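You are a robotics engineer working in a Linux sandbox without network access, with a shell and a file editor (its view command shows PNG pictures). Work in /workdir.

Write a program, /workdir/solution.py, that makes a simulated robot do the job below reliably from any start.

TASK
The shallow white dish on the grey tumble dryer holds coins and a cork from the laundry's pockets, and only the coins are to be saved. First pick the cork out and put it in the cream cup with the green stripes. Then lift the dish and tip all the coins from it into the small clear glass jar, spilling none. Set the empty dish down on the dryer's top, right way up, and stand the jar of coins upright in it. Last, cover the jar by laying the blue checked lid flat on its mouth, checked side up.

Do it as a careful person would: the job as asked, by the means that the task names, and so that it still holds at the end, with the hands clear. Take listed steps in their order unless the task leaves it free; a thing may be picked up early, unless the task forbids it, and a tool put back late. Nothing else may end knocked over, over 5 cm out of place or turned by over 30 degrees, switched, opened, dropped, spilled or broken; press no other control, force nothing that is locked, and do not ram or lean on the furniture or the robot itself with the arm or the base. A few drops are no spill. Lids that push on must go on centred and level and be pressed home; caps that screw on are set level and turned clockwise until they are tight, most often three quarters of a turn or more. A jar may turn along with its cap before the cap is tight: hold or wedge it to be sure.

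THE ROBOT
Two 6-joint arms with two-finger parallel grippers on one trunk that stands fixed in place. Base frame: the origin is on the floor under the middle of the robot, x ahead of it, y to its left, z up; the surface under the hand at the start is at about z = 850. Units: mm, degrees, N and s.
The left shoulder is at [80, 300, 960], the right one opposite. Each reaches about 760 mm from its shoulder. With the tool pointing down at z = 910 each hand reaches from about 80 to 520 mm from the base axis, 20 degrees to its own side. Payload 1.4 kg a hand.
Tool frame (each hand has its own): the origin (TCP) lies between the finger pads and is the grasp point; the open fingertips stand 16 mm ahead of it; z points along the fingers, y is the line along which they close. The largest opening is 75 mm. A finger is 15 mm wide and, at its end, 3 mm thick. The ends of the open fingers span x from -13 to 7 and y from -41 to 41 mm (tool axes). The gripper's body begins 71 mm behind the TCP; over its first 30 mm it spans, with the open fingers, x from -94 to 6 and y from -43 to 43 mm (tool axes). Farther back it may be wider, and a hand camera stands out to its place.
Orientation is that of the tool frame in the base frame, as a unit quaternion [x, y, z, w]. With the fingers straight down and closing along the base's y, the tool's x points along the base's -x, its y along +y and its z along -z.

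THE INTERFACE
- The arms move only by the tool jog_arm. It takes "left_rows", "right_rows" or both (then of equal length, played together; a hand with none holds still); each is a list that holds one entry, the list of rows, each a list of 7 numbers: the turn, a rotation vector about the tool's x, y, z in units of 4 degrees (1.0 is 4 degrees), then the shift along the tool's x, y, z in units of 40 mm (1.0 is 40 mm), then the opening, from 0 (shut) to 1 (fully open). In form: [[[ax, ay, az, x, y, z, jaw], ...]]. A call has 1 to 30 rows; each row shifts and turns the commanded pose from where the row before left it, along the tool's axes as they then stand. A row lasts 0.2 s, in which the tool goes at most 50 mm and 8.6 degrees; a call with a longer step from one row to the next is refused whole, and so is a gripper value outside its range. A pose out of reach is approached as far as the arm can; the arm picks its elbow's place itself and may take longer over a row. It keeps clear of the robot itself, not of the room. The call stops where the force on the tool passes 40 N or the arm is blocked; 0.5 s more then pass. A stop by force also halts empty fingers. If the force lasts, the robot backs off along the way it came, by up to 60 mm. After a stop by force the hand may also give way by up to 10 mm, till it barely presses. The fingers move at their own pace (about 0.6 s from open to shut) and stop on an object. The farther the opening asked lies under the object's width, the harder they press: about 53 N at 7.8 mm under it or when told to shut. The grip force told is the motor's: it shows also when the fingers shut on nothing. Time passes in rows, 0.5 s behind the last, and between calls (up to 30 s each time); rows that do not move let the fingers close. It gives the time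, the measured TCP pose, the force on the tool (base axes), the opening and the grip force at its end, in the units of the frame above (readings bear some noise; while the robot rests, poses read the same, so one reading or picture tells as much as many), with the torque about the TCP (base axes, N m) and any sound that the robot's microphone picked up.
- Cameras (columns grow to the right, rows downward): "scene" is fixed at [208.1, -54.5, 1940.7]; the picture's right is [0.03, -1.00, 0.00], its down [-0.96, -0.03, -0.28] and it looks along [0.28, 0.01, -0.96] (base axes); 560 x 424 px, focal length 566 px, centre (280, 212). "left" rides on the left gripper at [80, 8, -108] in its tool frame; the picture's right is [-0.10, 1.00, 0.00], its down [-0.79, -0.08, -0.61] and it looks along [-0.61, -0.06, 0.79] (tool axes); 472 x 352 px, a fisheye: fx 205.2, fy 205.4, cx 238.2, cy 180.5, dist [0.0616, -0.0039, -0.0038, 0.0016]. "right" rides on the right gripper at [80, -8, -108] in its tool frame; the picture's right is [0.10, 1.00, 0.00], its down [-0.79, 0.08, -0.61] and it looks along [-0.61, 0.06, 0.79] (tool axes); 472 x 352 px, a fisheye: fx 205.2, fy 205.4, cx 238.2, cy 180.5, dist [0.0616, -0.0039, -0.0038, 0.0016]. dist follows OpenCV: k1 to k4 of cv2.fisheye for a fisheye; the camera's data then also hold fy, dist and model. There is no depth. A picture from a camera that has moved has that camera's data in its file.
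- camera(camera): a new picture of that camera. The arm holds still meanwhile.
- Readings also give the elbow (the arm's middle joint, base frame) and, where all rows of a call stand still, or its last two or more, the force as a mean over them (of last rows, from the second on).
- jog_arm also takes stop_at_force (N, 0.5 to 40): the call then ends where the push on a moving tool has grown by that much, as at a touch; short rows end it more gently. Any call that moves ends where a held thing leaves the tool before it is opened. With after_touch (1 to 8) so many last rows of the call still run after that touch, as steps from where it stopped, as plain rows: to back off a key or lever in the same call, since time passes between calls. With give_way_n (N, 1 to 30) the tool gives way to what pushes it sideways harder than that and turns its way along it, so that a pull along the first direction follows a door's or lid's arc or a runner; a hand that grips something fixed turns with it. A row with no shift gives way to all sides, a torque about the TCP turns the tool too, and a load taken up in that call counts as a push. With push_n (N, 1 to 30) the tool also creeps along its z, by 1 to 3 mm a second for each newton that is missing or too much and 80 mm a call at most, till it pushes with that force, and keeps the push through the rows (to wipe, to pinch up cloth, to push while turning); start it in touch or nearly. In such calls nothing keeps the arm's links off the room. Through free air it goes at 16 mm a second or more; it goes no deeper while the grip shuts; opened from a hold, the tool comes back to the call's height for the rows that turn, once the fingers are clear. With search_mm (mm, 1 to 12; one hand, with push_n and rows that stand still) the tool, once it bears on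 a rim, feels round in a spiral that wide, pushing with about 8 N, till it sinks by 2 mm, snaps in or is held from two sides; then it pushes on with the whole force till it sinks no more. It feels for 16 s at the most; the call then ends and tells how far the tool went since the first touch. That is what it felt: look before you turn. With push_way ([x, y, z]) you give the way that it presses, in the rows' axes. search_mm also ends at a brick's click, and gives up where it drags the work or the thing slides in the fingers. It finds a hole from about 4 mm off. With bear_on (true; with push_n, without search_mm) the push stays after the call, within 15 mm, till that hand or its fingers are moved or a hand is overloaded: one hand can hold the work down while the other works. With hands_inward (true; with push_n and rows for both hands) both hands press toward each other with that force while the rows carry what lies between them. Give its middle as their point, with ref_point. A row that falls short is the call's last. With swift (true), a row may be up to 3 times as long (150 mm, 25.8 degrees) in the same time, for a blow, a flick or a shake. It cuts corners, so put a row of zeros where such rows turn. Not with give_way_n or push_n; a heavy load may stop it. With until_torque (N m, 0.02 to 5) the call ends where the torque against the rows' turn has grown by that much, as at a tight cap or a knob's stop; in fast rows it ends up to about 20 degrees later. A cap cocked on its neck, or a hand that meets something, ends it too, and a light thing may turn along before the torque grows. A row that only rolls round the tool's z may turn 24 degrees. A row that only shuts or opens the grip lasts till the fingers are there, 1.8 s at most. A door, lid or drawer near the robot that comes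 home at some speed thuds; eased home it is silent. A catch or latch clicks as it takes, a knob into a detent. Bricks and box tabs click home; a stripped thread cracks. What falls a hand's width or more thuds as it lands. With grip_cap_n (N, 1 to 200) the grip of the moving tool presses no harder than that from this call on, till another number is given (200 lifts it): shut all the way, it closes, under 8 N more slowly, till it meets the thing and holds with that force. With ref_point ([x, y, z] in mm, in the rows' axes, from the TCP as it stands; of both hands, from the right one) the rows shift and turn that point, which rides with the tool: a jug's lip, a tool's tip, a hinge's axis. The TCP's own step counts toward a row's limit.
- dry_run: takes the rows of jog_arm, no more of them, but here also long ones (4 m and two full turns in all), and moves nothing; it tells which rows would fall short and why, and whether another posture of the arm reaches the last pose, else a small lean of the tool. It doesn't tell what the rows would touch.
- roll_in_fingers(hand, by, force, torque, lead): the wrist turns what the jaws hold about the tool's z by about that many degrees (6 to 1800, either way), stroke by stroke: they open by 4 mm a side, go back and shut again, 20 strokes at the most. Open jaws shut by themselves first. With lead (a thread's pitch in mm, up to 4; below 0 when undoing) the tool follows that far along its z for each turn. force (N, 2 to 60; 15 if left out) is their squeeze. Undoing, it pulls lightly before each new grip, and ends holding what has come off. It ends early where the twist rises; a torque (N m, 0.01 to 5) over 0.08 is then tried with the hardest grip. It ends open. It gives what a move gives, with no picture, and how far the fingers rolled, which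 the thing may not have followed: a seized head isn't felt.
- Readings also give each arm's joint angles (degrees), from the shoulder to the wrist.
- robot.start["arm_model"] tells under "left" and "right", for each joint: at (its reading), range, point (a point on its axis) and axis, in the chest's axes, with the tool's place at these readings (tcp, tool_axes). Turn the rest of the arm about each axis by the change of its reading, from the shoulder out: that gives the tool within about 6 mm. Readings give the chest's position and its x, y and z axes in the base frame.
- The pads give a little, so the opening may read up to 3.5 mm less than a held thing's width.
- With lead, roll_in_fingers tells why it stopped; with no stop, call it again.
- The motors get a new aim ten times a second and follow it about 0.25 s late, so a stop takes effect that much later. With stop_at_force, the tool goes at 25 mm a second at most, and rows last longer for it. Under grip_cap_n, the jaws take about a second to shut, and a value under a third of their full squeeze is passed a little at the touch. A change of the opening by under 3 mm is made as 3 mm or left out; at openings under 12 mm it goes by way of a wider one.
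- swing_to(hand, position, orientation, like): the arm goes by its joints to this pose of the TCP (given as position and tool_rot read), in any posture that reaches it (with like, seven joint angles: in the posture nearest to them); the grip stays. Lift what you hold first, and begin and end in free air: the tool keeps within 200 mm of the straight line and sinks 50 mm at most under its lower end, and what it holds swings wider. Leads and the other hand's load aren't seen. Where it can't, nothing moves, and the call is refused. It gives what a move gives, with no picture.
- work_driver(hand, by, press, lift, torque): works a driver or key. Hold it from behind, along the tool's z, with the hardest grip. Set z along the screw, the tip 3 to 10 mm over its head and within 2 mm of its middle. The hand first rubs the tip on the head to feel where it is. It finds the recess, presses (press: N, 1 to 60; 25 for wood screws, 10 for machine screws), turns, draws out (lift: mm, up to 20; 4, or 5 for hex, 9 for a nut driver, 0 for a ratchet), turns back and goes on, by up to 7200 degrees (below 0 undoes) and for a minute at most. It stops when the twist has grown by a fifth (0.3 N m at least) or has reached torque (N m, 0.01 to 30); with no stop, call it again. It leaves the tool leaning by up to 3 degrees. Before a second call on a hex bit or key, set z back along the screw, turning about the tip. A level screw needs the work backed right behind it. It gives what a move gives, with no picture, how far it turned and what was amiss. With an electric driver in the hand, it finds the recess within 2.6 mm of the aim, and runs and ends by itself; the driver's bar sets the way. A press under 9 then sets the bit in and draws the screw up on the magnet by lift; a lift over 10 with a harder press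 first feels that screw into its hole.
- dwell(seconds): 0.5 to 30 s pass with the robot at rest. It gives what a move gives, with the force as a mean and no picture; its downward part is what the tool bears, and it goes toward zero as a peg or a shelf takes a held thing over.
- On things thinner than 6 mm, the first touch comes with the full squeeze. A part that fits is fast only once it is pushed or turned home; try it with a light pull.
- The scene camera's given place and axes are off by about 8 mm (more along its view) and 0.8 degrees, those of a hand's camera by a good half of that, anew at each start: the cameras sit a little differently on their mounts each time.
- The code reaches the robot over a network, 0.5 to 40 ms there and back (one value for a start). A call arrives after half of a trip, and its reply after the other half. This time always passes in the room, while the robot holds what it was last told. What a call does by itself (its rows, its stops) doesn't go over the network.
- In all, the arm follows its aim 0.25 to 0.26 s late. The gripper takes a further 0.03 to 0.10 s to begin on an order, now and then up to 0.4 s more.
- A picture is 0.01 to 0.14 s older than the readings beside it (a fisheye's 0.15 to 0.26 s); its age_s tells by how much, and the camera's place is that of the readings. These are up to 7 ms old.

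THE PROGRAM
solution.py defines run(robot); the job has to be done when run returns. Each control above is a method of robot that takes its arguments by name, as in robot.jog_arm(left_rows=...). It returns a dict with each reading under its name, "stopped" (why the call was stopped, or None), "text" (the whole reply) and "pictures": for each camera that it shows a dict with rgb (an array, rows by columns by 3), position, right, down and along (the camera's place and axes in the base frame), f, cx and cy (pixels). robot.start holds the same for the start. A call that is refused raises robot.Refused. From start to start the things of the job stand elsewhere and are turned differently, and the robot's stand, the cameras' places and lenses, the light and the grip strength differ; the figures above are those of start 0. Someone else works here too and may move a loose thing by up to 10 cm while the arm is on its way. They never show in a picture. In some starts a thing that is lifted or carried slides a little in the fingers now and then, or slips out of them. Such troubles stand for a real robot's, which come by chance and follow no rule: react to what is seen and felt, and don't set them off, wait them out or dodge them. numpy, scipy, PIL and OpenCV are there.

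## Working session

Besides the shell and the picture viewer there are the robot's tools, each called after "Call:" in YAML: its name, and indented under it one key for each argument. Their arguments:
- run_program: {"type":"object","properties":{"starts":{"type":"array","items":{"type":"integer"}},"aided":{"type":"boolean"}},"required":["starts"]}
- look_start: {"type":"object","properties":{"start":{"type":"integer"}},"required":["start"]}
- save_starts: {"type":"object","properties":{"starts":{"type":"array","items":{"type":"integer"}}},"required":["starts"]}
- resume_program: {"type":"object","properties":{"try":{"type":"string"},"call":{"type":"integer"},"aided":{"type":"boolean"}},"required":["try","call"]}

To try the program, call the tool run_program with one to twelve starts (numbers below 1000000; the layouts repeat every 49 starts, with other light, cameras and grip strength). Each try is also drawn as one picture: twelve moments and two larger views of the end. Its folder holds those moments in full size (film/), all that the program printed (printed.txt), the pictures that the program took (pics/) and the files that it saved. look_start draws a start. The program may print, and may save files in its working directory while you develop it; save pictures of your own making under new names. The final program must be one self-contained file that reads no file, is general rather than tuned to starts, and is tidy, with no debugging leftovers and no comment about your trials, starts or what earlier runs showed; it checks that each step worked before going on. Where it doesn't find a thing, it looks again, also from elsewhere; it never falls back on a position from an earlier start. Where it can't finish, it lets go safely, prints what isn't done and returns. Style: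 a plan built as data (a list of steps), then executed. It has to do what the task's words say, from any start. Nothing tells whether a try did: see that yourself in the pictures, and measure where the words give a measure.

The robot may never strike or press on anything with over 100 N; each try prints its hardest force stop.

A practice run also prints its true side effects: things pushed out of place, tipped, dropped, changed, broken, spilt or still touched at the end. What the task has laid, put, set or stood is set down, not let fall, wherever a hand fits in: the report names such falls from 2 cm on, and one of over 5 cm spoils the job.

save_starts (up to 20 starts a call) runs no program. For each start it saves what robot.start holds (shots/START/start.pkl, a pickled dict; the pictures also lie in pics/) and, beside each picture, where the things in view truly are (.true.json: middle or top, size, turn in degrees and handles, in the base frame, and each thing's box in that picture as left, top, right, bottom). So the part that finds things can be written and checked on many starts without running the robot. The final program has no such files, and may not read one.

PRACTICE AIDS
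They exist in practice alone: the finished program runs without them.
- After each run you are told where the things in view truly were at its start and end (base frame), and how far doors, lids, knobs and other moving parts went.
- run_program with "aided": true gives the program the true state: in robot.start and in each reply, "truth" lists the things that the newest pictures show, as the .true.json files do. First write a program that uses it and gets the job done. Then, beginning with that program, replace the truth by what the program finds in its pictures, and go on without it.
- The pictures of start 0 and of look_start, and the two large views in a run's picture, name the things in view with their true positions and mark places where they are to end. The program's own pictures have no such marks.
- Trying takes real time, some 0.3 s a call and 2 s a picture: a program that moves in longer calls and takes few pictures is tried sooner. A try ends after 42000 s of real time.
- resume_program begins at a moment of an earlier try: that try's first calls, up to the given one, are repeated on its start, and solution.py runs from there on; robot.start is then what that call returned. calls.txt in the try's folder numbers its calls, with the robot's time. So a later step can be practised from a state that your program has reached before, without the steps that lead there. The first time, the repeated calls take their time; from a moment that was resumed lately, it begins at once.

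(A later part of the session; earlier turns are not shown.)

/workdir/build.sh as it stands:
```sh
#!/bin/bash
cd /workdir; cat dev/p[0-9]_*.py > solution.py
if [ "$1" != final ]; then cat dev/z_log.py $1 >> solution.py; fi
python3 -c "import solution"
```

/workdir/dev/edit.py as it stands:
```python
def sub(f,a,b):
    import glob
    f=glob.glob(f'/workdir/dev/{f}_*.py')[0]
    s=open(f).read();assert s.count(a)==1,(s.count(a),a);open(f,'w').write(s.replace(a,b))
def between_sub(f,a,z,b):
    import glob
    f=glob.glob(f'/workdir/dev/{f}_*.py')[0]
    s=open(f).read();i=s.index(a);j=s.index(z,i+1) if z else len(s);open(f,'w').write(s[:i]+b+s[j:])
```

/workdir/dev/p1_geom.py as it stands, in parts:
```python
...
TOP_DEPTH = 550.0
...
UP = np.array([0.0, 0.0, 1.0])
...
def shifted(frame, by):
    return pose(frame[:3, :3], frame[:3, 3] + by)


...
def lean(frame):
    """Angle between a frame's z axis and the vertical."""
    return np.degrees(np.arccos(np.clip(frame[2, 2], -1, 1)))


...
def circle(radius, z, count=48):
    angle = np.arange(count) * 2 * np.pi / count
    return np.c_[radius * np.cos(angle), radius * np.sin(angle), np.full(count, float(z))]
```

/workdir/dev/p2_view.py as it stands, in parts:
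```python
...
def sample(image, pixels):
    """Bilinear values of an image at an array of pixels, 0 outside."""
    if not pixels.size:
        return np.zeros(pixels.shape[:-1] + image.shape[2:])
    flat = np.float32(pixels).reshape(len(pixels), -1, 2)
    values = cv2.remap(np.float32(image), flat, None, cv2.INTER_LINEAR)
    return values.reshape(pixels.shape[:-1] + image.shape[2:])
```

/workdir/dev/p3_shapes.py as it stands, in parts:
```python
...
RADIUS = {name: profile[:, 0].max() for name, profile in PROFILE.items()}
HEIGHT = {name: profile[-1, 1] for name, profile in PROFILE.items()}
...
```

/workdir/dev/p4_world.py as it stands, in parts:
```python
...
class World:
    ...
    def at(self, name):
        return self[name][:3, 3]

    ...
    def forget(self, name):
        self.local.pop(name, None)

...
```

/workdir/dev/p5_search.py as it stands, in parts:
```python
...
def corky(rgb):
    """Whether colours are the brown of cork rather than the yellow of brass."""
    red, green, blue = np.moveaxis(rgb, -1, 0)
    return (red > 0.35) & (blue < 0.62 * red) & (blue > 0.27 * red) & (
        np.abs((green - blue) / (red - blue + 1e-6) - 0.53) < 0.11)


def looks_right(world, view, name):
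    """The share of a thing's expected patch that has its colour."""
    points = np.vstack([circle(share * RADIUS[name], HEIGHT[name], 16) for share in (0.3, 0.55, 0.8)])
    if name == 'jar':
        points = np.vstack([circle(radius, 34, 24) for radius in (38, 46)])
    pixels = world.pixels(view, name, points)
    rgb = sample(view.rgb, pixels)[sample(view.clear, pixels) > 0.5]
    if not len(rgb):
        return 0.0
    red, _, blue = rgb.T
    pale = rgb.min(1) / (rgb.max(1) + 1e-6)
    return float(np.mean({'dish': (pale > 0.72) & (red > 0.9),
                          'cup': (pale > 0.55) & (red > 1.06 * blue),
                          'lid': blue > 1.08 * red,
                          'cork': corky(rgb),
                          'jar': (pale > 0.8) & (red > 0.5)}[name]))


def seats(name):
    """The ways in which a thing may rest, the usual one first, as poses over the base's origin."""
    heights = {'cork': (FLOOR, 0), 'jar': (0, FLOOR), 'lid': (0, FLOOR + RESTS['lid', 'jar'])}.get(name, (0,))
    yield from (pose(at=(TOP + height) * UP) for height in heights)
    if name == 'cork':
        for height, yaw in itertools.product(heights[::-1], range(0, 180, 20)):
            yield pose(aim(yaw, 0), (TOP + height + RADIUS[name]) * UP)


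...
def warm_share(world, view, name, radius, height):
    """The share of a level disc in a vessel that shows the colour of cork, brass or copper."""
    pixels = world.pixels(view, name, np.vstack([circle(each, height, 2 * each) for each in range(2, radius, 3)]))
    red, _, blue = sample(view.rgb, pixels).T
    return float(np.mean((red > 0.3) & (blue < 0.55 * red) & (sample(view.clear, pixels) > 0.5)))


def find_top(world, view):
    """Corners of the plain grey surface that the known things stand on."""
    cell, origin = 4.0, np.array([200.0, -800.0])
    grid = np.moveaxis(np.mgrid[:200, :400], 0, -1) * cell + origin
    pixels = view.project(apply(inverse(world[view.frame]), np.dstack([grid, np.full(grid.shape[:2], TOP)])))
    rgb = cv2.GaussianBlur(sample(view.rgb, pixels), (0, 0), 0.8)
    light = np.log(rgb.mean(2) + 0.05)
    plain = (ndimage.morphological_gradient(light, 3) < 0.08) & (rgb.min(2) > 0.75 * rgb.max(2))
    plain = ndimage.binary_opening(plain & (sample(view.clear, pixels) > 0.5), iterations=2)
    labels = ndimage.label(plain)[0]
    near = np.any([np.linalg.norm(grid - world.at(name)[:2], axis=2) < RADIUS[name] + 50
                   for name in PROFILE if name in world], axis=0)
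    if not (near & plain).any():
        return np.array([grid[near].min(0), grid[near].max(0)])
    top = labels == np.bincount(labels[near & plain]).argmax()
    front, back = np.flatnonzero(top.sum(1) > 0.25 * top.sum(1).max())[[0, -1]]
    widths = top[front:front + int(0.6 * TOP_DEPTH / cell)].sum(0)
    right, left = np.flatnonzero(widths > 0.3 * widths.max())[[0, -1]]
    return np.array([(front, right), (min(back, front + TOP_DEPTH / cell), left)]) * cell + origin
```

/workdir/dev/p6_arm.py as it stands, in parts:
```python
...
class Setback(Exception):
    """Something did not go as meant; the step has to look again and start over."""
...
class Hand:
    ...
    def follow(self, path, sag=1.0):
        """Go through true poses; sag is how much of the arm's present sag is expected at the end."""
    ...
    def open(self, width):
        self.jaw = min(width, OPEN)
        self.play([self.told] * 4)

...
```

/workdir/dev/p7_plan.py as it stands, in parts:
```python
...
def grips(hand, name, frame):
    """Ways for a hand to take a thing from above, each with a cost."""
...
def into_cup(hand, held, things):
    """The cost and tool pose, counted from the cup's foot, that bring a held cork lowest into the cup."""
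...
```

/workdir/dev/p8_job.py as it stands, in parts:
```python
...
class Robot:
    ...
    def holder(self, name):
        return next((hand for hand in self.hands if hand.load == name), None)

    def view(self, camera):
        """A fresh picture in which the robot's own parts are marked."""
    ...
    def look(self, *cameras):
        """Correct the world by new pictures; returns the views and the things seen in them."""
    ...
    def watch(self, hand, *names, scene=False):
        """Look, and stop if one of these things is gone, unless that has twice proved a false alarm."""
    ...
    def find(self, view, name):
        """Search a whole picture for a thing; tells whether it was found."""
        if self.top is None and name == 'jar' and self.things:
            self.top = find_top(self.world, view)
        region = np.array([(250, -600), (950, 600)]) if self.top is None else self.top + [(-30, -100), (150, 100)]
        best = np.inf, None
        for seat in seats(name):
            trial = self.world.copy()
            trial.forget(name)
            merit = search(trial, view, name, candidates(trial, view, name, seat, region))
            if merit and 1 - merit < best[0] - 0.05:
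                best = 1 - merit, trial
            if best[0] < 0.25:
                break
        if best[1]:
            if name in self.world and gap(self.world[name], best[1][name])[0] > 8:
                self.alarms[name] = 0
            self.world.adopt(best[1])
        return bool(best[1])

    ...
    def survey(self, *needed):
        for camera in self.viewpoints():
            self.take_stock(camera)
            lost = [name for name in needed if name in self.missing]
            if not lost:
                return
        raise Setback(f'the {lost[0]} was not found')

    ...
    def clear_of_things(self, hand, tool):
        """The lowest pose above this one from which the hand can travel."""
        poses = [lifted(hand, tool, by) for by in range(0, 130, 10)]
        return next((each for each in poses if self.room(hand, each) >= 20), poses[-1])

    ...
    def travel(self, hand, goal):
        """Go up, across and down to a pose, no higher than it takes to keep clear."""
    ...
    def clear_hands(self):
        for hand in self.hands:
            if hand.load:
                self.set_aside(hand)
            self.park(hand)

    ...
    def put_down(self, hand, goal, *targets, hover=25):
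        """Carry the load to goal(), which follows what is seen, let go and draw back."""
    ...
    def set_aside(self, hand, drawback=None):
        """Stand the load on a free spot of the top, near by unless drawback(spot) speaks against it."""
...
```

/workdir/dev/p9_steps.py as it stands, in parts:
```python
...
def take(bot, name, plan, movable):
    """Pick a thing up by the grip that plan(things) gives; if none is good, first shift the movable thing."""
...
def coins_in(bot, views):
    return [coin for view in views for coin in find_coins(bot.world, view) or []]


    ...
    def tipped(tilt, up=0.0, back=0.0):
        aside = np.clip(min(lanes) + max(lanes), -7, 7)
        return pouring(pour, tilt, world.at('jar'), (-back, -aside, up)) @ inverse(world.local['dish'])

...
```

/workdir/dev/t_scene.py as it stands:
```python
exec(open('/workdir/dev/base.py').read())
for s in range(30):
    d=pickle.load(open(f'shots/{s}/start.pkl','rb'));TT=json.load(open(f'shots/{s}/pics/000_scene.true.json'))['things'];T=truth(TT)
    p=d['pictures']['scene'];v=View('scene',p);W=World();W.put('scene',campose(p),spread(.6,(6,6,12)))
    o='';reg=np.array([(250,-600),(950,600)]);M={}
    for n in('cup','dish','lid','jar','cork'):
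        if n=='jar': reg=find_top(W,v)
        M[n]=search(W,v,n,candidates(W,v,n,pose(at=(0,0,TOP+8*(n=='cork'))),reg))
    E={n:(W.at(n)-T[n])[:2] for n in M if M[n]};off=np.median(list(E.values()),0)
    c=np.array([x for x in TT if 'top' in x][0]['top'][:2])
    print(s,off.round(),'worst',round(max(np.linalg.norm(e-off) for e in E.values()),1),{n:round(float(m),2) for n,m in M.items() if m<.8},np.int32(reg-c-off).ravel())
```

```bash
cd /workdir && grep -n "TILTS\|SEAT\|warm_share" dev/p*.py | cut -c1-170 && sed -n 1,135p dev/p9_steps.py
```

```text
dev/p5_search.py:120:def warm_share(world, view, name, radius, height):
dev/p7_plan.py:8:TILTS = (52, 59, 66, 74, 82, 88, 93, 98, 104, 110, 116, FULL_TILT, 126, 130, 133, 136, 139, 143, 147)
dev/p7_plan.py:9:SEAT = 24.0                 # how far from the dish's axis a coin lies when it has slid to the wall
dev/p7_plan.py:193:    lip = (np.interp(tilt, (110, 150), (-9, -17)), -SEAT * math.sin(math.radians(spin)),
dev/p7_plan.py:207:        slide = np.linalg.norm(coins - SEAT * level(pour.lip))
dev/p7_plan.py:215:            beyond = [awkwardness(hand, pouring(pour, tilt, jar) @ into_tool, 6, others) for tilt in TILTS[-6:]]
dev/p9_steps.py:106:        for tilt in TILTS:


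# ---------------------------------------------------------------- the steps and their checks

def get_ready(bot):
    """Raise the hands, learn from the fingers how their cameras sit, and find all things."""
    for hand in bot.hands:
        if not bot.parked(hand):
            hand.move(lifted(hand, hand.tool, max(0, TOP + 120 - hand.tool[2, 3])), 25)
            hand.move(bot.aloft(hand, 0, 330), 20)
            bot.world.adopt(bot.world.fitted([(bot.view(hand.name), hand.name)])[0])
            bot.park(hand)
    bot.survey(*bot.wanted)


def all_found(bot):
    return not bot.missing


def take(bot, name, plan, movable):
    """Pick a thing up by the grip that plan(things) gives; if none is good, first shift the movable thing."""
    if bot.holder(name):
        return bot.holder(name)
    cost, grip = plan(bot.things)
    if cost > 2.4 * HALT_COST:
        detour, halt = plan_halt(bot.hands, bot.top, movable, bot.things, plan)
        if detour + HALT_COST < cost:
            bot.stand(bot.pick_up(movable, halt[0]), lambda: halt[1])
            bot.survey(movable, name)
            grip = plan(bot.things)[1]
    if grip is None:
        raise Setback(f'no hand can bring the {name} to its place')
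    return bot.pick_up(name, grip)


def move_cork(bot):
    world = bot.world
    bot.survey('cork', 'cup')
    hand = take(bot, 'cork', partial(plan_cork, bot.hands), 'cork')

    def lowest():
        tool = into_cup(hand, world.local['cork'], bot.things)[1]
        if tool is None:
            bot.set_aside(hand)
            raise Setback('the cork has to be taken anew')
        return lambda: shifted(tool, world.at('cup'))

    bot.travel(hand, bot.clear_of_things(hand, lowest()()))
    bot.watch(hand, 'cup')
    bot.put_down(hand, lowest(), 'cup', hover=30)


def cork_in_cup(bot):
    """The cork shows in the cup or, since the cup's wall may hide it, is nowhere else."""
    bot.world.forget('cork')
    bot.wanted.remove('cork')
    bot.clear_hands()
    view = bot.take_stock('scene')
    if bot.find(view, 'cork') and np.linalg.norm(bot.world.at('cork') - bot.world.at('cup')) > RADIUS['cup']:
        bot.wanted.append('cork')
        return False
    bot.world.forget('cork')
    return True


def coins_in(bot, views):
    return [coin for view in views for coin in find_coins(bot.world, view) or []]


def heap(coins):
    """The middle of the coins on the dish's floor."""
    return np.mean(coins, axis=0) * (1, 1, 0) if coins else np.zeros(3)


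def tip_coins(bot):
    world = bot.world
    bot.survey('dish', 'jar')
    coins = world['dish'][:3, :3] @ heap(coins_in(bot, [bot.view('scene')]))
    hand = take(bot, 'dish', lambda things: plan_pour(bot.hands, things, coins), 'jar')
    coins = heap(coins_in(bot, bot.look(hand.name, 'scene')[0]))
    pour = best_pour(hand, world.local['dish'], bot.things, coins)[1]
    if pour is None:
        bot.set_aside(hand)
        raise Setback('the dish has to be taken anew')
    lanes = [-COIN_RADIUS, COIN_RADIUS]

    def tipped(tilt, up=0.0, back=0.0):
        aside = np.clip(min(lanes) + max(lanes), -7, 7)
        return pouring(pour, tilt, world.at('jar'), (-back, -aside, up)) @ inverse(world.local['dish'])

    def look_at_coins(tilt):
        seen = coins_in(bot, bot.watch(hand, *['jar'] * (tilt < 85), scene=True))
        if tilt < 85:
            lanes.extend(coin @ level(pour.lip + 90) for coin in seen if coin @ level(pour.lip) > 5)
        return seen

    bot.travel(hand, tipped(0, 5, 45))
    bot.watch(hand, 'jar', scene=True)
    bot.take_stock('scene')
    for tilt in (20, 45, 70, 95, FULL_TILT - 5):
        bot.confirm_free(hand, tipped(tilt), 'jar')
    try:
        hand.follow([tipped(tilt, 8, 38 - tilt) for tilt in np.linspace(0, 38, 30)])
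        look_at_coins(38)
        bot.home_in(hand, lambda: tipped(44), 'jar', within=2.0, scene=True)
        for tilt in TILTS:
            if hand.ease(tipped(tilt)) < 0.5 or headroom(tipped(tilt), 10) < 4:
                break
            hand.move(tipped(tilt), 2)
            hand.settle(tipped(tilt), 2.5, 2)
            if not look_at_coins(tilt) and tilt >= FULL_TILT:
                break
    finally:
        reached = lean(world['dish'])
        hand.follow([tipped(tilt, min(15, reached - tilt), (reached - tilt) / 3)
                     for tilt in np.linspace(reached, 0, 30)])


def coins_in_jar(bot):
    """The dish shows empty, and the jar shows coins."""
    views = bot.look(bot.holder('dish').name, 'scene')[0]
    return not coins_in(bot, views)


def set_dish_down(bot):
    def drawback(spot):
        things = {**bot.things, 'dish': pose(at=spot)}
        return (min(100, transfer(bot.hands, 'jar', things, spot + FLOOR * UP)[0])
                + min(100, transfer(bot.hands, 'lid', without(things, 'jar'), spot + HEIGHT['jar'] * UP)[0]))

    bot.take_stock('scene')
    if bot.holder('dish'):
        bot.set_aside(bot.holder('dish'), drawback)
```

```bash
cd /workdir && cat > /tmp/e.py <<'E'
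exec(open('/workdir/dev/edit.py').read())
between_sub('p5','def looks_right','def seats','''def looks_right(world, view, name):
    """The share of a thing's expected patch that has its colour; for the jar, of the plain ground round it."""
    def colours(points):
        pixels = world.pixels(view, name, points)
        return sample(view.rgb, pixels)[sample(view.clear, pixels) > 0.5]

    rings = {'jar': ((38, 34), (46, 34)), 'cork': ((6, 10), (6, 19), (6, 28))}.get(
        name, [(share * RADIUS[name], HEIGHT[name]) for share in (0.3, 0.55, 0.8)])
    rgb = colours(np.vstack([circle(radius, z, 20) for radius, z in rings]))
    around = colours(circle(36, 0) @ world[name][:3, :3] + HEIGHT[name] / 2 * UP)
    if not len(rgb) or (name == 'cork' and corky(around).sum() > 0.3 * len(around)):
        return 0.0
    red, _, blue = rgb.T
    pale = rgb.min(1) / (rgb.max(1) + 1e-6)
    return float(np.mean({'dish': (pale > 0.72) & (red > 0.9),
                          'cup': (pale > 0.55) & (red > 1.06 * blue),
                          'lid': blue > 1.08 * red,
                          'cork': corky(rgb),
                          'jar': (pale > 0.8) & (red > 0.5)}[name]))


''')
between_sub('p5','def warm_share','def find_top','''def warm_share(world, view, name):
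    """The share of the cup's mouth that shows cork, or of the jar's floor that shows brass or copper."""
    radius, height, yellowest = (42, HEIGHT['cup'], 0.78) if name == 'cup' else (22, 6, 1.0)
    pixels = world.pixels(view, name, np.vstack([circle(each, height, 2 * each) for each in range(2, radius, 3)]))
    red, green, blue = sample(view.rgb, pixels).T
    warm = (red > 0.3) & (blue < 0.6 * red) & (green < yellowest * red)
    return float(np.mean(warm & (sample(view.clear, pixels) > 0.5)))


''')
sub('p8',"""        region = np.array([(250, -600), (950, 600)]) if self.top is None else self.top + [(-30, -100), (150, 100)]
""","""        region = np.array([(250, -600), (950, 600)])
        if self.top is not None:
            region = np.array([self.top[0] - (30, 100), (self.top[0, 0] + TOP_DEPTH, self.top[1, 1] + 100)])
""")
between_sub('p9','def move_cork','def coins_in(','''def cup_shows_cork(bot):
    bot.world.forget('cork')
    bot.missing.add('cork')
    bot.clear_hands()
    return warm_share(bot.world, bot.look('scene')[0][0], 'cup') > 0.04


def move_cork(bot):
    world = bot.world
    if 'cork' not in world and cup_shows_cork(bot):
        return
    bot.survey('cork', 'cup')
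    hand = take(bot, 'cork', partial(plan_cork, bot.hands), 'cork')

    def lowest():
        tool = into_cup(hand, world.local['cork'], bot.things)[1]
        if tool is None:
            bot.set_aside(hand)
            raise Setback('the cork has to be taken anew')
        return lambda: shifted(tool, world.at('cup'))

    bot.travel(hand, bot.clear_of_things(hand, lowest()()))
    bot.watch(hand, 'cup')
    bot.put_down(hand, lowest(), 'cup', hover=30)


def cork_in_cup(bot):
    """The cork shows in the cup or, since the cup's wall may hide it, is nowhere else."""
    if not cup_shows_cork(bot) and bot.find(bot.view('scene'), 'cork'):
        if np.linalg.norm(bot.world.at('cork') - bot.world.at('cup')) > RADIUS['cup']:
            return False
    bot.world.forget('cork')
    bot.wanted.remove('cork')
    return True


''')
between_sub('p9','    finally:\n        reached','def set_dish_down','''    finally:
        if hand.grips('dish'):
            reached = lean(world['dish'])
            hand.follow([tipped(tilt, min(15, reached - tilt), (reached - tilt) / 3)
                         for tilt in np.linspace(reached, 0, 30)])


def coins_in_jar(bot):
    """The dish shows empty, and the jar shows coins."""
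    views = bot.look(bot.holder('dish').name, 'scene')[0]
    return not coins_in(bot, views) and any(warm_share(bot.world, view, 'jar') > 0.03 for view in views)


''')
E
python3 /tmp/e.py && ./build.sh && python3 dev/t_scene.py
```

```text
0 [-20.   7.] worst 2.1 {'dish': 0.75} [-271 -289  278  286]
1 [ -6. -12.] worst 2.1 {} [-271 -279  276  284]
2 [-8. -7.] worst 1.7 {} [-271 -286  220  289]
3 [  4. -13.] worst 1.4 {} [-269 -291  278  228]
4 [-2.  2.] worst 1.4 {} [-280 -294  139  289]
5 [-7.  3.] worst 1.9 {} [-274 -291  275  284]
6 [1. 8.] worst 3.5 {} [-276 -290  119  173]
7 [-17.  -7.] worst 2.6 {} [-284 -295  207  292]
8 [-5. 10.] worst 1.6 {} [-277 -299  226  280]
9 [-8. -3.] worst 1.6 {} [-276 -288  273  287]
10 [-0. 14.] worst 1.9 {} [-266 -280  283  287]
11 [ -1. -13.] worst 1.9 {} [-277 -247  118  288]
12 [  8. -21.] worst 3.0 {'cup': 0.79, 'lid': 0.64} [-276 -294  273  289]
13 [-2.  4.] worst 4.0 {'dish': 0.64} [-272 -286  271  285]
14 [-6. 21.] worst 2.7 {'dish': 0.75, 'cork': 0.78} [-273 -287  130  272]
15 [ -1. -18.] worst 3.8 {} [-269 -280  280  283]
16 [ -7. -17.] worst 3.5 {} [-270 -291  277  280]
17 [-4. -7.] worst 3.3 {} [-271 -291  278  284]
18 [-10.  12.] worst 2.5 {} [-278 -296  213  283]
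19 [-2. -1.] worst 1.4 {'dish': 0.79} [-273 -293  274  282]
20 [-0.  6.] worst 3.0 {} [-272 -290  277  285]
21 [-10.   3.] worst 1.2 {'dish': 0.78} [-277 -293  270  282]
22 [-17. -11.] worst 1.5 {} [-275 -221  220  290]
23 [-17.   3.] worst 3.2 {} [-275 -290  272  265]
24 [ -3. -12.] worst 2.2 {} [-268 -282  281  281]
25 [-8. -5.] worst 2.0 {} [-271 -292  272  283]
26 [-7.  3.] worst 1.4 {} [-270 -287  277  284]
27 [23. -8.] worst 1.9 {'cup': 0.77} [-267 -288  272  251]
28 [-4. -7.] worst 3.6 {} [-269 -211  214  288]
29 [10. -5.] worst 1.2 {'dish': 0.67} [-271 -143  276  284]
```

Call:
run_program:
  starts: [2,26,0,3,5,7]
  aided: true

```text
start 2: the program ran to its end; ended at 290 s after 214 calls; force stops 0; side effects: none; picture: runs/016_start2/film.png
truly, at the start (base frame, mm): cork middle [750.0, -202.0, 878.0], turned -90.0 degrees; rinsed cider cup middle [766.0, -7.0, 879.0], turned -128.0 degrees; trinket dish middle [738.0, -220.0, 862.0], turned -90.0 degrees; yoghurt jar middle [627.0, 1.0, 884.0], turned 179.0 degrees; coin middle [732.0, -234.0, 863.0], turned -170.0 degrees; coin middle [754.0, -236.0, 861.0], turned -51.0 degrees; tumble dryer top top [635.0, -50.0, 850.0], turned -90.0 degrees; spare jam lid middle [708.0, 202.0, 855.0], turned -20.0 degrees; tumble dryer start button middle [344.0, -305.0, 760.0], slid to -0.0 (shut 0.0, open 2.0); washing machine start button middle [354.0, 345.0, 760.0], slid to -0.0 (shut 0.0, open 2.0); tumble dryer power button middle [344.0, -200.0, 760.0], slid to -0.0 (shut 0.0, open 2.0); washing machine power button middle [354.0, 450.0, 760.0], slid to -0.0 (shut 0.0, open 2.0); tumble dryer water tank middle [418.0, 138.0, 768.0], slid to 0.0 (shut 0.0, open 200.0); tumble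 dryer program dial middle [336.0, -45.0, 776.0], turned to 0.0 degrees (shut 0.0, open 315.0); washing machine program dial middle [346.0, 605.0, 776.0], turned to 0.0 degrees (shut 0.0, open 315.0); guest towel middle [620.0, 600.0, 861.0], its own corners [[404.0, 726.0, 853.0], [405.0, 718.0, 859.0], [402.0, 713.0, 864.0], [420.0, 720.0, 870.0]], 26% lying open
truly, at the end (base frame, mm): cork middle [765.0, -1.0, 874.0], turned -82.0 degrees; rinsed cider cup middle [766.0, -7.0, 879.0], turned -128.0 degrees; trinket dish middle [525.0, 124.0, 862.0], turned -59.0 degrees; yoghurt jar middle [523.0, 124.0, 892.0], turned -178.0 degrees; coin middle [519.0, 118.0, 863.0], turned 106.0 degrees; coin middle [515.0, 132.0, 867.0], turned -23.0 degrees; coin middle [526.0, 134.0, 865.0], turned 96.0 degrees; tumble dryer top top [635.0, -50.0, 850.0], turned -90.0 degrees; spare jam lid middle [523.0, 123.0, 931.0], turned -31.0 degrees; washing machine program dial middle [346.0, 605.0, 776.0], turned to 0.0 degrees (shut 0.0, open 315.0); tumble dryer start button middle [344.0, -305.0, 760.0], slid to -0.0 (shut 0.0, open 2.0); guest towel middle [620.0, 600.0, 861.0], its own corners [[404.0, 726.0, 853.0], [405.0, 718.0, 859.0], [402.0, 713.0, 864.0], [420.0, 720.0, 870.0]], 26% lying open
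truly, parts that move: tumble dryer start button slides from 0 (shut) to 2 (open) mm: -0 at the start, -0 to -0 on the way, -0 at the end; washing machine start button slides from 0 (shut) to 2 (open) mm: -0 at the start, -0 to -0 on the way, -0 at the end; tumble dryer power button slides from 0 (shut) to 2 (open) mm: -0 at the start, -0 to -0 on the way, -0 at the end; washing machine power button slides from 0 (shut) to 2 (open) mm: -0 at the start, -0 to -0 on the way, -0 at the end; tumble dryer water tank slides from 0 (shut) to 200 (open) mm: 0 at the start, 0 to 0 on the way, 0 at the end; tumble dryer program dial turns from 0 (shut) to 315 (open) degrees: 0 at the start, 0 to 0 on the way, 0 at the end; washing machine program dial turns from 0 (shut) to 315 (open) degrees: 0 at the start, 0 to 0 on the way, 0 at the end; washing machine soap drawer slides from 0 (shut) to 200 (open) mm: 0 at the start, 0 to 0 on the way, 0 at the end
  !! setback #38 move_cork>put_down>home_in: ('the cup is not where it was',)
Setback: the cup is not where it was.
  !! setback #74 tip_coins>take>pick_up>move: ('the right arm fell short',)
Setback: the right arm fell short.
  !! #133 tip_coins>move None ['heard: thud']
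All steps are done.

start 26: the program ran to its end; ended at 307 s after 217 calls; force stops 0; side effects: none; picture: runs/016_start26/film.png
truly, at the start (base frame, mm): cork middle [688.0, -152.0, 878.0], turned -90.0 degrees; rinsed cider cup middle [821.0, -135.0, 879.0], turned -76.0 degrees; trinket dish middle [676.0, -170.0, 862.0], turned -90.0 degrees; yoghurt jar middle [558.0, -60.0, 884.0], turned -76.0 degrees; coin middle [670.0, -184.0, 863.0], turned -170.0 degrees; coin middle [692.0, -186.0, 861.0], turned -51.0 degrees; tumble dryer top top [585.0, 0.0, 850.0], turned -90.0 degrees; spare jam lid middle [625.0, 155.0, 855.0], turned 49.0 degrees; tumble dryer water tank middle [368.0, 188.0, 768.0], slid to 0.0 (shut 0.0, open 200.0); washing machine start button middle [304.0, 395.0, 760.0], slid to -0.0 (shut 0.0, open 2.0); washing machine power button middle [304.0, 500.0, 760.0], slid to -0.0 (shut 0.0, open 2.0); tumble dryer program dial middle [286.0, 5.0, 776.0], turned to 0.0 degrees (shut 0.0, open 315.0); washing machine program dial middle [296.0, 655.0, 776.0], turned to 0.0 degrees (shut 0.0, open 315.0); guest towel middle [570.0, 650.0, 861.0], its own corners [[354.0, 776.0, 853.0], [355.0, 768.0, 859.0], [352.0, 763.0, 864.0], [370.0, 770.0, 870.0]], 26% lying open
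truly, at the end (base frame, mm): cork middle [810.0, -122.0, 874.0], turned -84.0 degrees; rinsed cider cup middle [820.0, -133.0, 879.0], turned -78.0 degrees; trinket dish middle [473.0, 72.0, 862.0], turned -62.0 degrees; yoghurt jar middle [474.0, 72.0, 892.0], turned -58.0 degrees; coin middle [725.0, -160.0, 851.0], turned -5.0 degrees; coin middle [475.0, 82.0, 865.0], turned -20.0 degrees; coin middle [468.0, 78.0, 863.0], turned -14.0 degrees; tumble dryer top top [585.0, 0.0, 850.0], turned -90.0 degrees; spare jam lid middle [473.0, 74.0, 931.0], turned 31.0 degrees; tumble dryer water tank middle [368.0, 188.0, 768.0], slid to 0.0 (shut 0.0, open 200.0)
truly, parts that move: tumble dryer water tank slides from 0 (shut) to 200 (open) mm: 0 at the start, 0 to 0 on the way, 0 at the end; washing machine start button slides from 0 (shut) to 2 (open) mm: -0 at the start, -0 to -0 on the way, -0 at the end; washing machine power button slides from 0 (shut) to 2 (open) mm: -0 at the start, -0 to -0 on the way, -0 at the end; tumble dryer program dial turns from 0 (shut) to 315 (open) degrees: 0 at the start, 0 to 0 on the way, 0 at the end; washing machine program dial turns from 0 (shut) to 315 (open) degrees: 0 at the start, 0 to 0 on the way, 0 at the end; tumble dryer start button slides from 0 (shut) to 2 (open) mm: -0 at the start, -0 to -0 on the way, -0 at the end; tumble dryer power button slides from 0 (shut) to 2 (open) mm: -0 at the start, -0 to -0 on the way, -0 at the end; washing machine soap drawer slides from 0 (shut) to 200 (open) mm: 0 at the start, 0 to 0 on the way, 0 at the end
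  !! #59 tip_coins>travel stopped in row 7 (right hand): the held thing left the tool; the commanded pose is now the measured one ['stopped in row 7 (right hand): the held thing left the tool; the commanded pose is now the measured one']
  !! setback #59 tip_coins>travel: ('the dish slipped out of the fingers',)
Setback: the dish slipped out of the fingers.
  !! #83 tip_coins None ["right hand out of reach, approached as far as the arm can: row 5 (row 5: the arm can't take that pose from this posture; short by 4.0 mm and 1.0 degrees)"]
  !! setback #83 tip_coins: ('the right arm fell short',)
Setback: the right arm fell short.
All steps are done.

start 0: the program ran to its end; ended at 243 s after 171 calls; force stops 0; side effects: none; picture: runs/016_start0/film.png
truly, at the start (base frame, mm): cork middle [562.0, -236.0, 878.0], turned -90.0 degrees; rinsed cider cup middle [770.0, -108.0, 879.0], turned 167.0 degrees; trinket dish middle [550.0, -254.0, 862.0], turned -90.0 degrees; yoghurt jar middle [436.0, -111.0, 884.0], turned -161.0 degrees; coin middle [544.0, -268.0, 863.0], turned -170.0 degrees; coin middle [566.0, -270.0, 861.0], turned -51.0 degrees; tumble dryer top top [635.0, -150.0, 850.0], turned -90.0 degrees; spare jam lid middle [429.0, 75.0, 855.0], turned 160.0 degrees; tumble dryer power button middle [344.0, -300.0, 760.0], slid to -0.0 (shut 0.0, open 2.0); washing machine start button middle [354.0, 245.0, 760.0], slid to -0.0 (shut 0.0, open 2.0); washing machine power button middle [354.0, 350.0, 760.0], slid to -0.0 (shut 0.0, open 2.0); tumble dryer start button middle [344.0, -405.0, 760.0], slid to -0.0 (shut 0.0, open 2.0); tumble dryer program dial middle [336.0, -145.0, 776.0], turned to 0.0 degrees (shut 0.0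, open 315.0); washing machine program dial middle [346.0, 505.0, 776.0], turned to 0.0 degrees (shut 0.0, open 315.0); tumble dryer water tank middle [418.0, 38.0, 768.0], slid to 0.0 (shut 0.0, open 200.0); guest towel middle [620.0, 500.0, 861.0], its own corners [[404.0, 626.0, 853.0], [405.0, 618.0, 859.0], [402.0, 613.0, 864.0], [420.0, 620.0, 870.0]], 26% lying open
truly, at the end (base frame, mm): cork middle [769.0, -119.0, 876.0], turned -124.0 degrees; rinsed cider cup middle [770.0, -108.0, 879.0], turned 167.0 degrees; trinket dish middle [496.0, -258.0, 862.0], turned -92.0 degrees; yoghurt jar middle [497.0, -257.0, 892.0], turned 176.0 degrees; coin middle [500.0, -248.0, 863.0], turned 82.0 degrees; coin middle [495.0, -268.0, 866.0], turned -144.0 degrees; coin middle [491.0, -256.0, 866.0], turned 175.0 degrees; tumble dryer top top [635.0, -150.0, 850.0], turned -90.0 degrees; spare jam lid middle [495.0, -259.0, 931.0], turned 120.0 degrees; washing machine program dial middle [346.0, 505.0, 776.0], turned to 0.0 degrees (shut 0.0, open 315.0); tumble dryer start button middle [344.0, -405.0, 760.0], slid to -0.0 (shut 0.0, open 2.0); washing machine power button middle [354.0, 350.0, 760.0], slid to -0.0 (shut 0.0, open 2.0); washing machine soap drawer middle [437.0, 686.0, 770.0], slid to 0.0 (shut 0.0, open 200.0); tumble dryer power button middle [344.0, -300.0, 760.0], slid to -0.0 (shut 0.0, open 2.0); guest towel middle [620.0, 500.0, 861.0], its own corners [[404.0, 626.0, 853.0], [405.0, 618.0, 859.0], [402.0, 613.0, 864.0], [420.0, 620.0, 870.0]], 26% lying open; washing machine start button middle [354.0, 245.0, 760.0], slid to -0.0 (shut 0.0, open 2.0)
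truly, parts that move: tumble dryer power button slides from 0 (shut) to 2 (open) mm: -0 at the start, -0 to -0 on the way, -0 at the end; washing machine start button slides from 0 (shut) to 2 (open) mm: -0 at the start, -0 to -0 on the way, -0 at the end; washing machine power button slides from 0 (shut) to 2 (open) mm: -0 at the start, -0 to -0 on the way, -0 at the end; tumble dryer start button slides from 0 (shut) to 2 (open) mm: -0 at the start, -0 to -0 on the way, -0 at the end; tumble dryer program dial turns from 0 (shut) to 315 (open) degrees: 0 at the start, 0 to 0 on the way, 0 at the end; washing machine program dial turns from 0 (shut) to 315 (open) degrees: 0 at the start, 0 to 0 on the way, 0 at the end; tumble dryer water tank slides from 0 (shut) to 200 (open) mm: 0 at the start, 0 to 0 on the way, 0 at the end; washing machine soap drawer slides from 0 (shut) to 200 (open) mm: 0 at the start, 0 to 0 on the way, 0 at the end
  !! #84 tip_coins>move None ['heard: thud']
  !! #90 tip_coins>move None ['heard: thud']
All steps are done.

start 3: the program ran to its end; ended at 244 s after 181 calls; force stops 0; side effects: none; picture: runs/016_start3/film.png
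truly, at the start (base frame, mm): cork middle [604.0, -52.0, 878.0], turned -90.0 degrees; rinsed cider cup middle [774.0, 123.0, 879.0], turned 117.0 degrees; trinket dish middle [592.0, -70.0, 862.0], turned -90.0 degrees; yoghurt jar middle [412.0, 107.0, 884.0], turned -107.0 degrees; coin middle [586.0, -84.0, 863.0], turned -170.0 degrees; coin middle [608.0, -86.0, 861.0], turned -51.0 degrees; tumble dryer top top [585.0, 100.0, 850.0], turned -90.0 degrees; spare jam lid middle [610.0, 264.0, 855.0], turned -125.0 degrees; tumble dryer water tank middle [368.0, 288.0, 768.0], slid to 0.0 (shut 0.0, open 200.0); tumble dryer program dial middle [286.0, 105.0, 776.0], turned to 0.0 degrees (shut 0.0, open 315.0)
truly, at the end (base frame, mm): cork middle [795.0, 108.0, 876.0], turned -58.0 degrees; rinsed cider cup middle [774.0, 123.0, 879.0], turned 117.0 degrees; trinket dish middle [402.0, 261.0, 862.0], turned -54.0 degrees; yoghurt jar middle [399.0, 262.0, 892.0], turned -85.0 degrees; coin middle [397.0, 260.0, 863.0], turned 3.0 degrees; coin middle [407.0, 269.0, 867.0], turned -38.0 degrees; coin middle [401.0, 265.0, 865.0], turned 173.0 degrees; tumble dryer top top [585.0, 100.0, 850.0], turned -90.0 degrees; spare jam lid middle [400.0, 262.0, 931.0], turned -129.0 degrees; tumble dryer water tank middle [368.0, 288.0, 768.0], slid to 0.0 (shut 0.0, open 200.0); guest towel middle [570.0, 750.0, 861.0], its own corners [[354.0, 876.0, 853.0], [355.0, 868.0, 859.0], [352.0, 863.0, 864.0], [370.0, 870.0, 870.0]], 26% lying open; tumble dryer start button middle [294.0, -155.0, 760.0], slid to -0.0 (shut 0.0, open 2.0)
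truly, parts that move: tumble dryer water tank slides from 0 (shut) to 200 (open) mm: 0 at the start, 0 to 0 on the way, 0 at the end; tumble dryer program dial turns from 0 (shut) to 315 (open) degrees: 0 at the start, 0 to 0 on the way, 0 at the end; tumble dryer power button slides from 0 (shut) to 2 (open) mm: -0 at the start, -0 to -0 on the way, -0 at the end; washing machine start button slides from 0 (shut) to 2 (open) mm: -0 at the start, -0 to -0 on the way, -0 at the end; washing machine power button slides from 0 (shut) to 2 (open) mm: -0 at the start, -0 to -0 on the way, -0 at the end; tumble dryer start button slides from 0 (shut) to 2 (open) mm: -0 at the start, -0 to -0 on the way, -0 at the end; washing machine program dial turns from 0 (shut) to 315 (open) degrees: 0 at the start, 0 to 0 on the way, 0 at the end
All steps are done.

start 5: the program ran to its end; ended at 303 s after 234 calls; force stops 0; side effects: none; picture: runs/016_start5/film.png
truly, at the start (base frame, mm): cork middle [703.0, -152.0, 878.0], turned -90.0 degrees; rinsed cider cup middle [782.0, -4.0, 879.0], turned 37.0 degrees; trinket dish middle [691.0, -170.0, 862.0], turned -90.0 degrees; yoghurt jar middle [618.0, 53.0, 884.0], turned 92.0 degrees; coin middle [685.0, -184.0, 863.0], turned -170.0 degrees; coin middle [707.0, -186.0, 861.0], turned -51.0 degrees; tumble dryer top top [585.0, 0.0, 850.0], turned -90.0 degrees; spare jam lid middle [686.0, 231.0, 855.0], turned -133.0 degrees; tumble dryer water tank middle [368.0, 188.0, 768.0], slid to 0.0 (shut 0.0, open 200.0); washing machine start button middle [304.0, 395.0, 760.0], slid to -0.0 (shut 0.0, open 2.0); washing machine power button middle [304.0, 500.0, 760.0], slid to -0.0 (shut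 0.0, open 2.0); tumble dryer program dial middle [286.0, 5.0, 776.0], turned to 0.0 degrees (shut 0.0, open 315.0); guest towel middle [570.0, 650.0, 861.0], its own corners [[354.0, 776.0, 853.0], [355.0, 768.0, 859.0], [352.0, 763.0, 864.0], [370.0, 770.0, 870.0]], 26% lying open
truly, at the end (base frame, mm): cork middle [785.0, -5.0, 874.0], turned -86.0 degrees; rinsed cider cup middle [782.0, -4.0, 879.0], turned 37.0 degrees; trinket dish middle [499.0, 145.0, 862.0], turned -59.0 degrees; yoghurt jar middle [496.0, 145.0, 892.0], turned 97.0 degrees; coin middle [501.0, 140.0, 863.0], turned -104.0 degrees; coin middle [486.0, 144.0, 867.0], turned -67.0 degrees; coin middle [492.0, 154.0, 865.0], turned -103.0 degrees; tumble dryer top top [585.0, 0.0, 850.0], turned -90.0 degrees; spare jam lid middle [493.0, 146.0, 931.0], turned -146.0 degrees; guest towel middle [570.0, 650.0, 861.0], its own corners [[354.0, 776.0, 853.0], [355.0, 768.0, 859.0], [352.0, 763.0, 864.0], [370.0, 770.0, 870.0]], 26% lying open; tumble dryer water tank middle [368.0, 188.0, 768.0], slid to 0.0 (shut 0.0, open 200.0)
truly, parts that move: tumble dryer water tank slides from 0 (shut) to 200 (open) mm: 0 at the start, 0 to 0 on the way, 0 at the end; washing machine start button slides from 0 (shut) to 2 (open) mm: -0 at the start, -0 to -0 on the way, -0 at the end; washing machine power button slides from 0 (shut) to 2 (open) mm: -0 at the start, -0 to -0 on the way, -0 at the end; tumble dryer program dial turns from 0 (shut) to 315 (open) degrees: 0 at the start, 0 to 0 on the way, 0 at the end; tumble dryer start button slides from 0 (shut) to 2 (open) mm: -0 at the start, -0 to -0 on the way, -0 at the end; tumble dryer power button slides from 0 (shut) to 2 (open) mm: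 -0 at the start, -0 to -0 on the way, -0 at the end
  !! setback #28 move_cork: ('the cup is not where it was',)
Setback: the cup is not where it was.
  !! setback #34 move_cork: ('the cup is not where it was',)
Setback: the cup is not where it was.
  !! #131 tip_coins>move None ['heard: thud']
  !! setback #155 stack>take>pick_up: ('the jar is not where it was',)
Setback: the jar is not where it was.
  !! setback #162 stack>take>pick_up: ('the jar is not where it was',)
Setback: the jar is not where it was.
  !! setback #200 stack>take>pick_up>home_in: ('the lid is not where it was',)
Setback: the lid is not where it was.
All steps are done.

start 7: the program ran to its end; ended at 273 s after 199 calls; force stops 0; side effects: none; picture: runs/016_start7/film.png
truly, at the start (base frame, mm): cork middle [583.0, -102.0, 878.0], turned -90.0 degrees; rinsed cider cup middle [753.0, -10.0, 879.0], turned -28.0 degrees; trinket dish middle [571.0, -120.0, 862.0], turned -90.0 degrees; yoghurt jar middle [438.0, 74.0, 884.0], turned -158.0 degrees; coin middle [565.0, -134.0, 863.0], turned -170.0 degrees; coin middle [587.0, -136.0, 861.0], turned -51.0 degrees; tumble dryer top top [585.0, 50.0, 850.0], turned -90.0 degrees; spare jam lid middle [491.0, 264.0, 855.0], turned 68.0 degrees; tumble dryer water tank middle [368.0, 238.0, 768.0], slid to 0.0 (shut 0.0, open 200.0); washing machine start button middle [304.0, 445.0, 760.0], slid to -0.0 (shut 0.0, open 2.0); tumble dryer program dial middle [286.0, 55.0, 776.0], turned to 0.0 degrees (shut 0.0, open 315.0); guest towel middle [570.0, 700.0, 861.0], its own corners [[354.0, 826.0, 853.0], [355.0, 818.0, 859.0], [352.0, 813.0, 864.0], [370.0, 820.0, 870.0]], 26% lying open
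truly, at the end (base frame, mm): cork middle [735.0, -2.0, 874.0], turned -87.0 degrees; rinsed cider cup middle [752.0, -10.0, 879.0], turned -23.0 degrees; trinket dish middle [390.0, -92.0, 862.0], turned -57.0 degrees; yoghurt jar middle [389.0, -89.0, 892.0], turned -177.0 degrees; coin middle [390.0, -95.0, 863.0], turned -10.0 degrees; coin middle [397.0, -88.0, 867.0], turned -65.0 degrees; tumble dryer top top [585.0, 50.0, 850.0], turned -90.0 degrees; spare jam lid middle [390.0, -90.0, 931.0], turned 21.0 degrees; tumble dryer water tank middle [368.0, 238.0, 768.0], slid to 0.0 (shut 0.0, open 200.0)
truly, parts that move: tumble dryer water tank slides from 0 (shut) to 200 (open) mm: 0 at the start, 0 to 0 on the way, 0 at the end; washing machine start button slides from 0 (shut) to 2 (open) mm: -0 at the start, -0 to -0 on the way, -0 at the end; tumble dryer program dial turns from 0 (shut) to 315 (open) degrees: 0 at the start, 0 to 0 on the way, 0 at the end; washing machine power button slides from 0 (shut) to 2 (open) mm: -0 at the start, -0 to -0 on the way, -0 at the end; tumble dryer start button slides from 0 (shut) to 2 (open) mm: -0 at the start, -0 to -0 on the way, -0 at the end; tumble dryer power button slides from 0 (shut) to 2 (open) mm: -0 at the start, -0 to -0 on the way, -0 at the end; washing machine program dial turns from 0 (shut) to 315 (open) degrees: 0 at the start, 0 to 0 on the way, 0 at the end; washing machine soap drawer slides from 0 (shut) to 200 (open) mm: 0 at the start, 0 to 0 on the way, 0 at the end
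  !! setback #34 move_cork>put_down>home_in: ('the cup is not where it was',)
Setback: the cup is not where it was.
  !! #105 tip_coins>move None ['heard: thud']
All steps are done.
```

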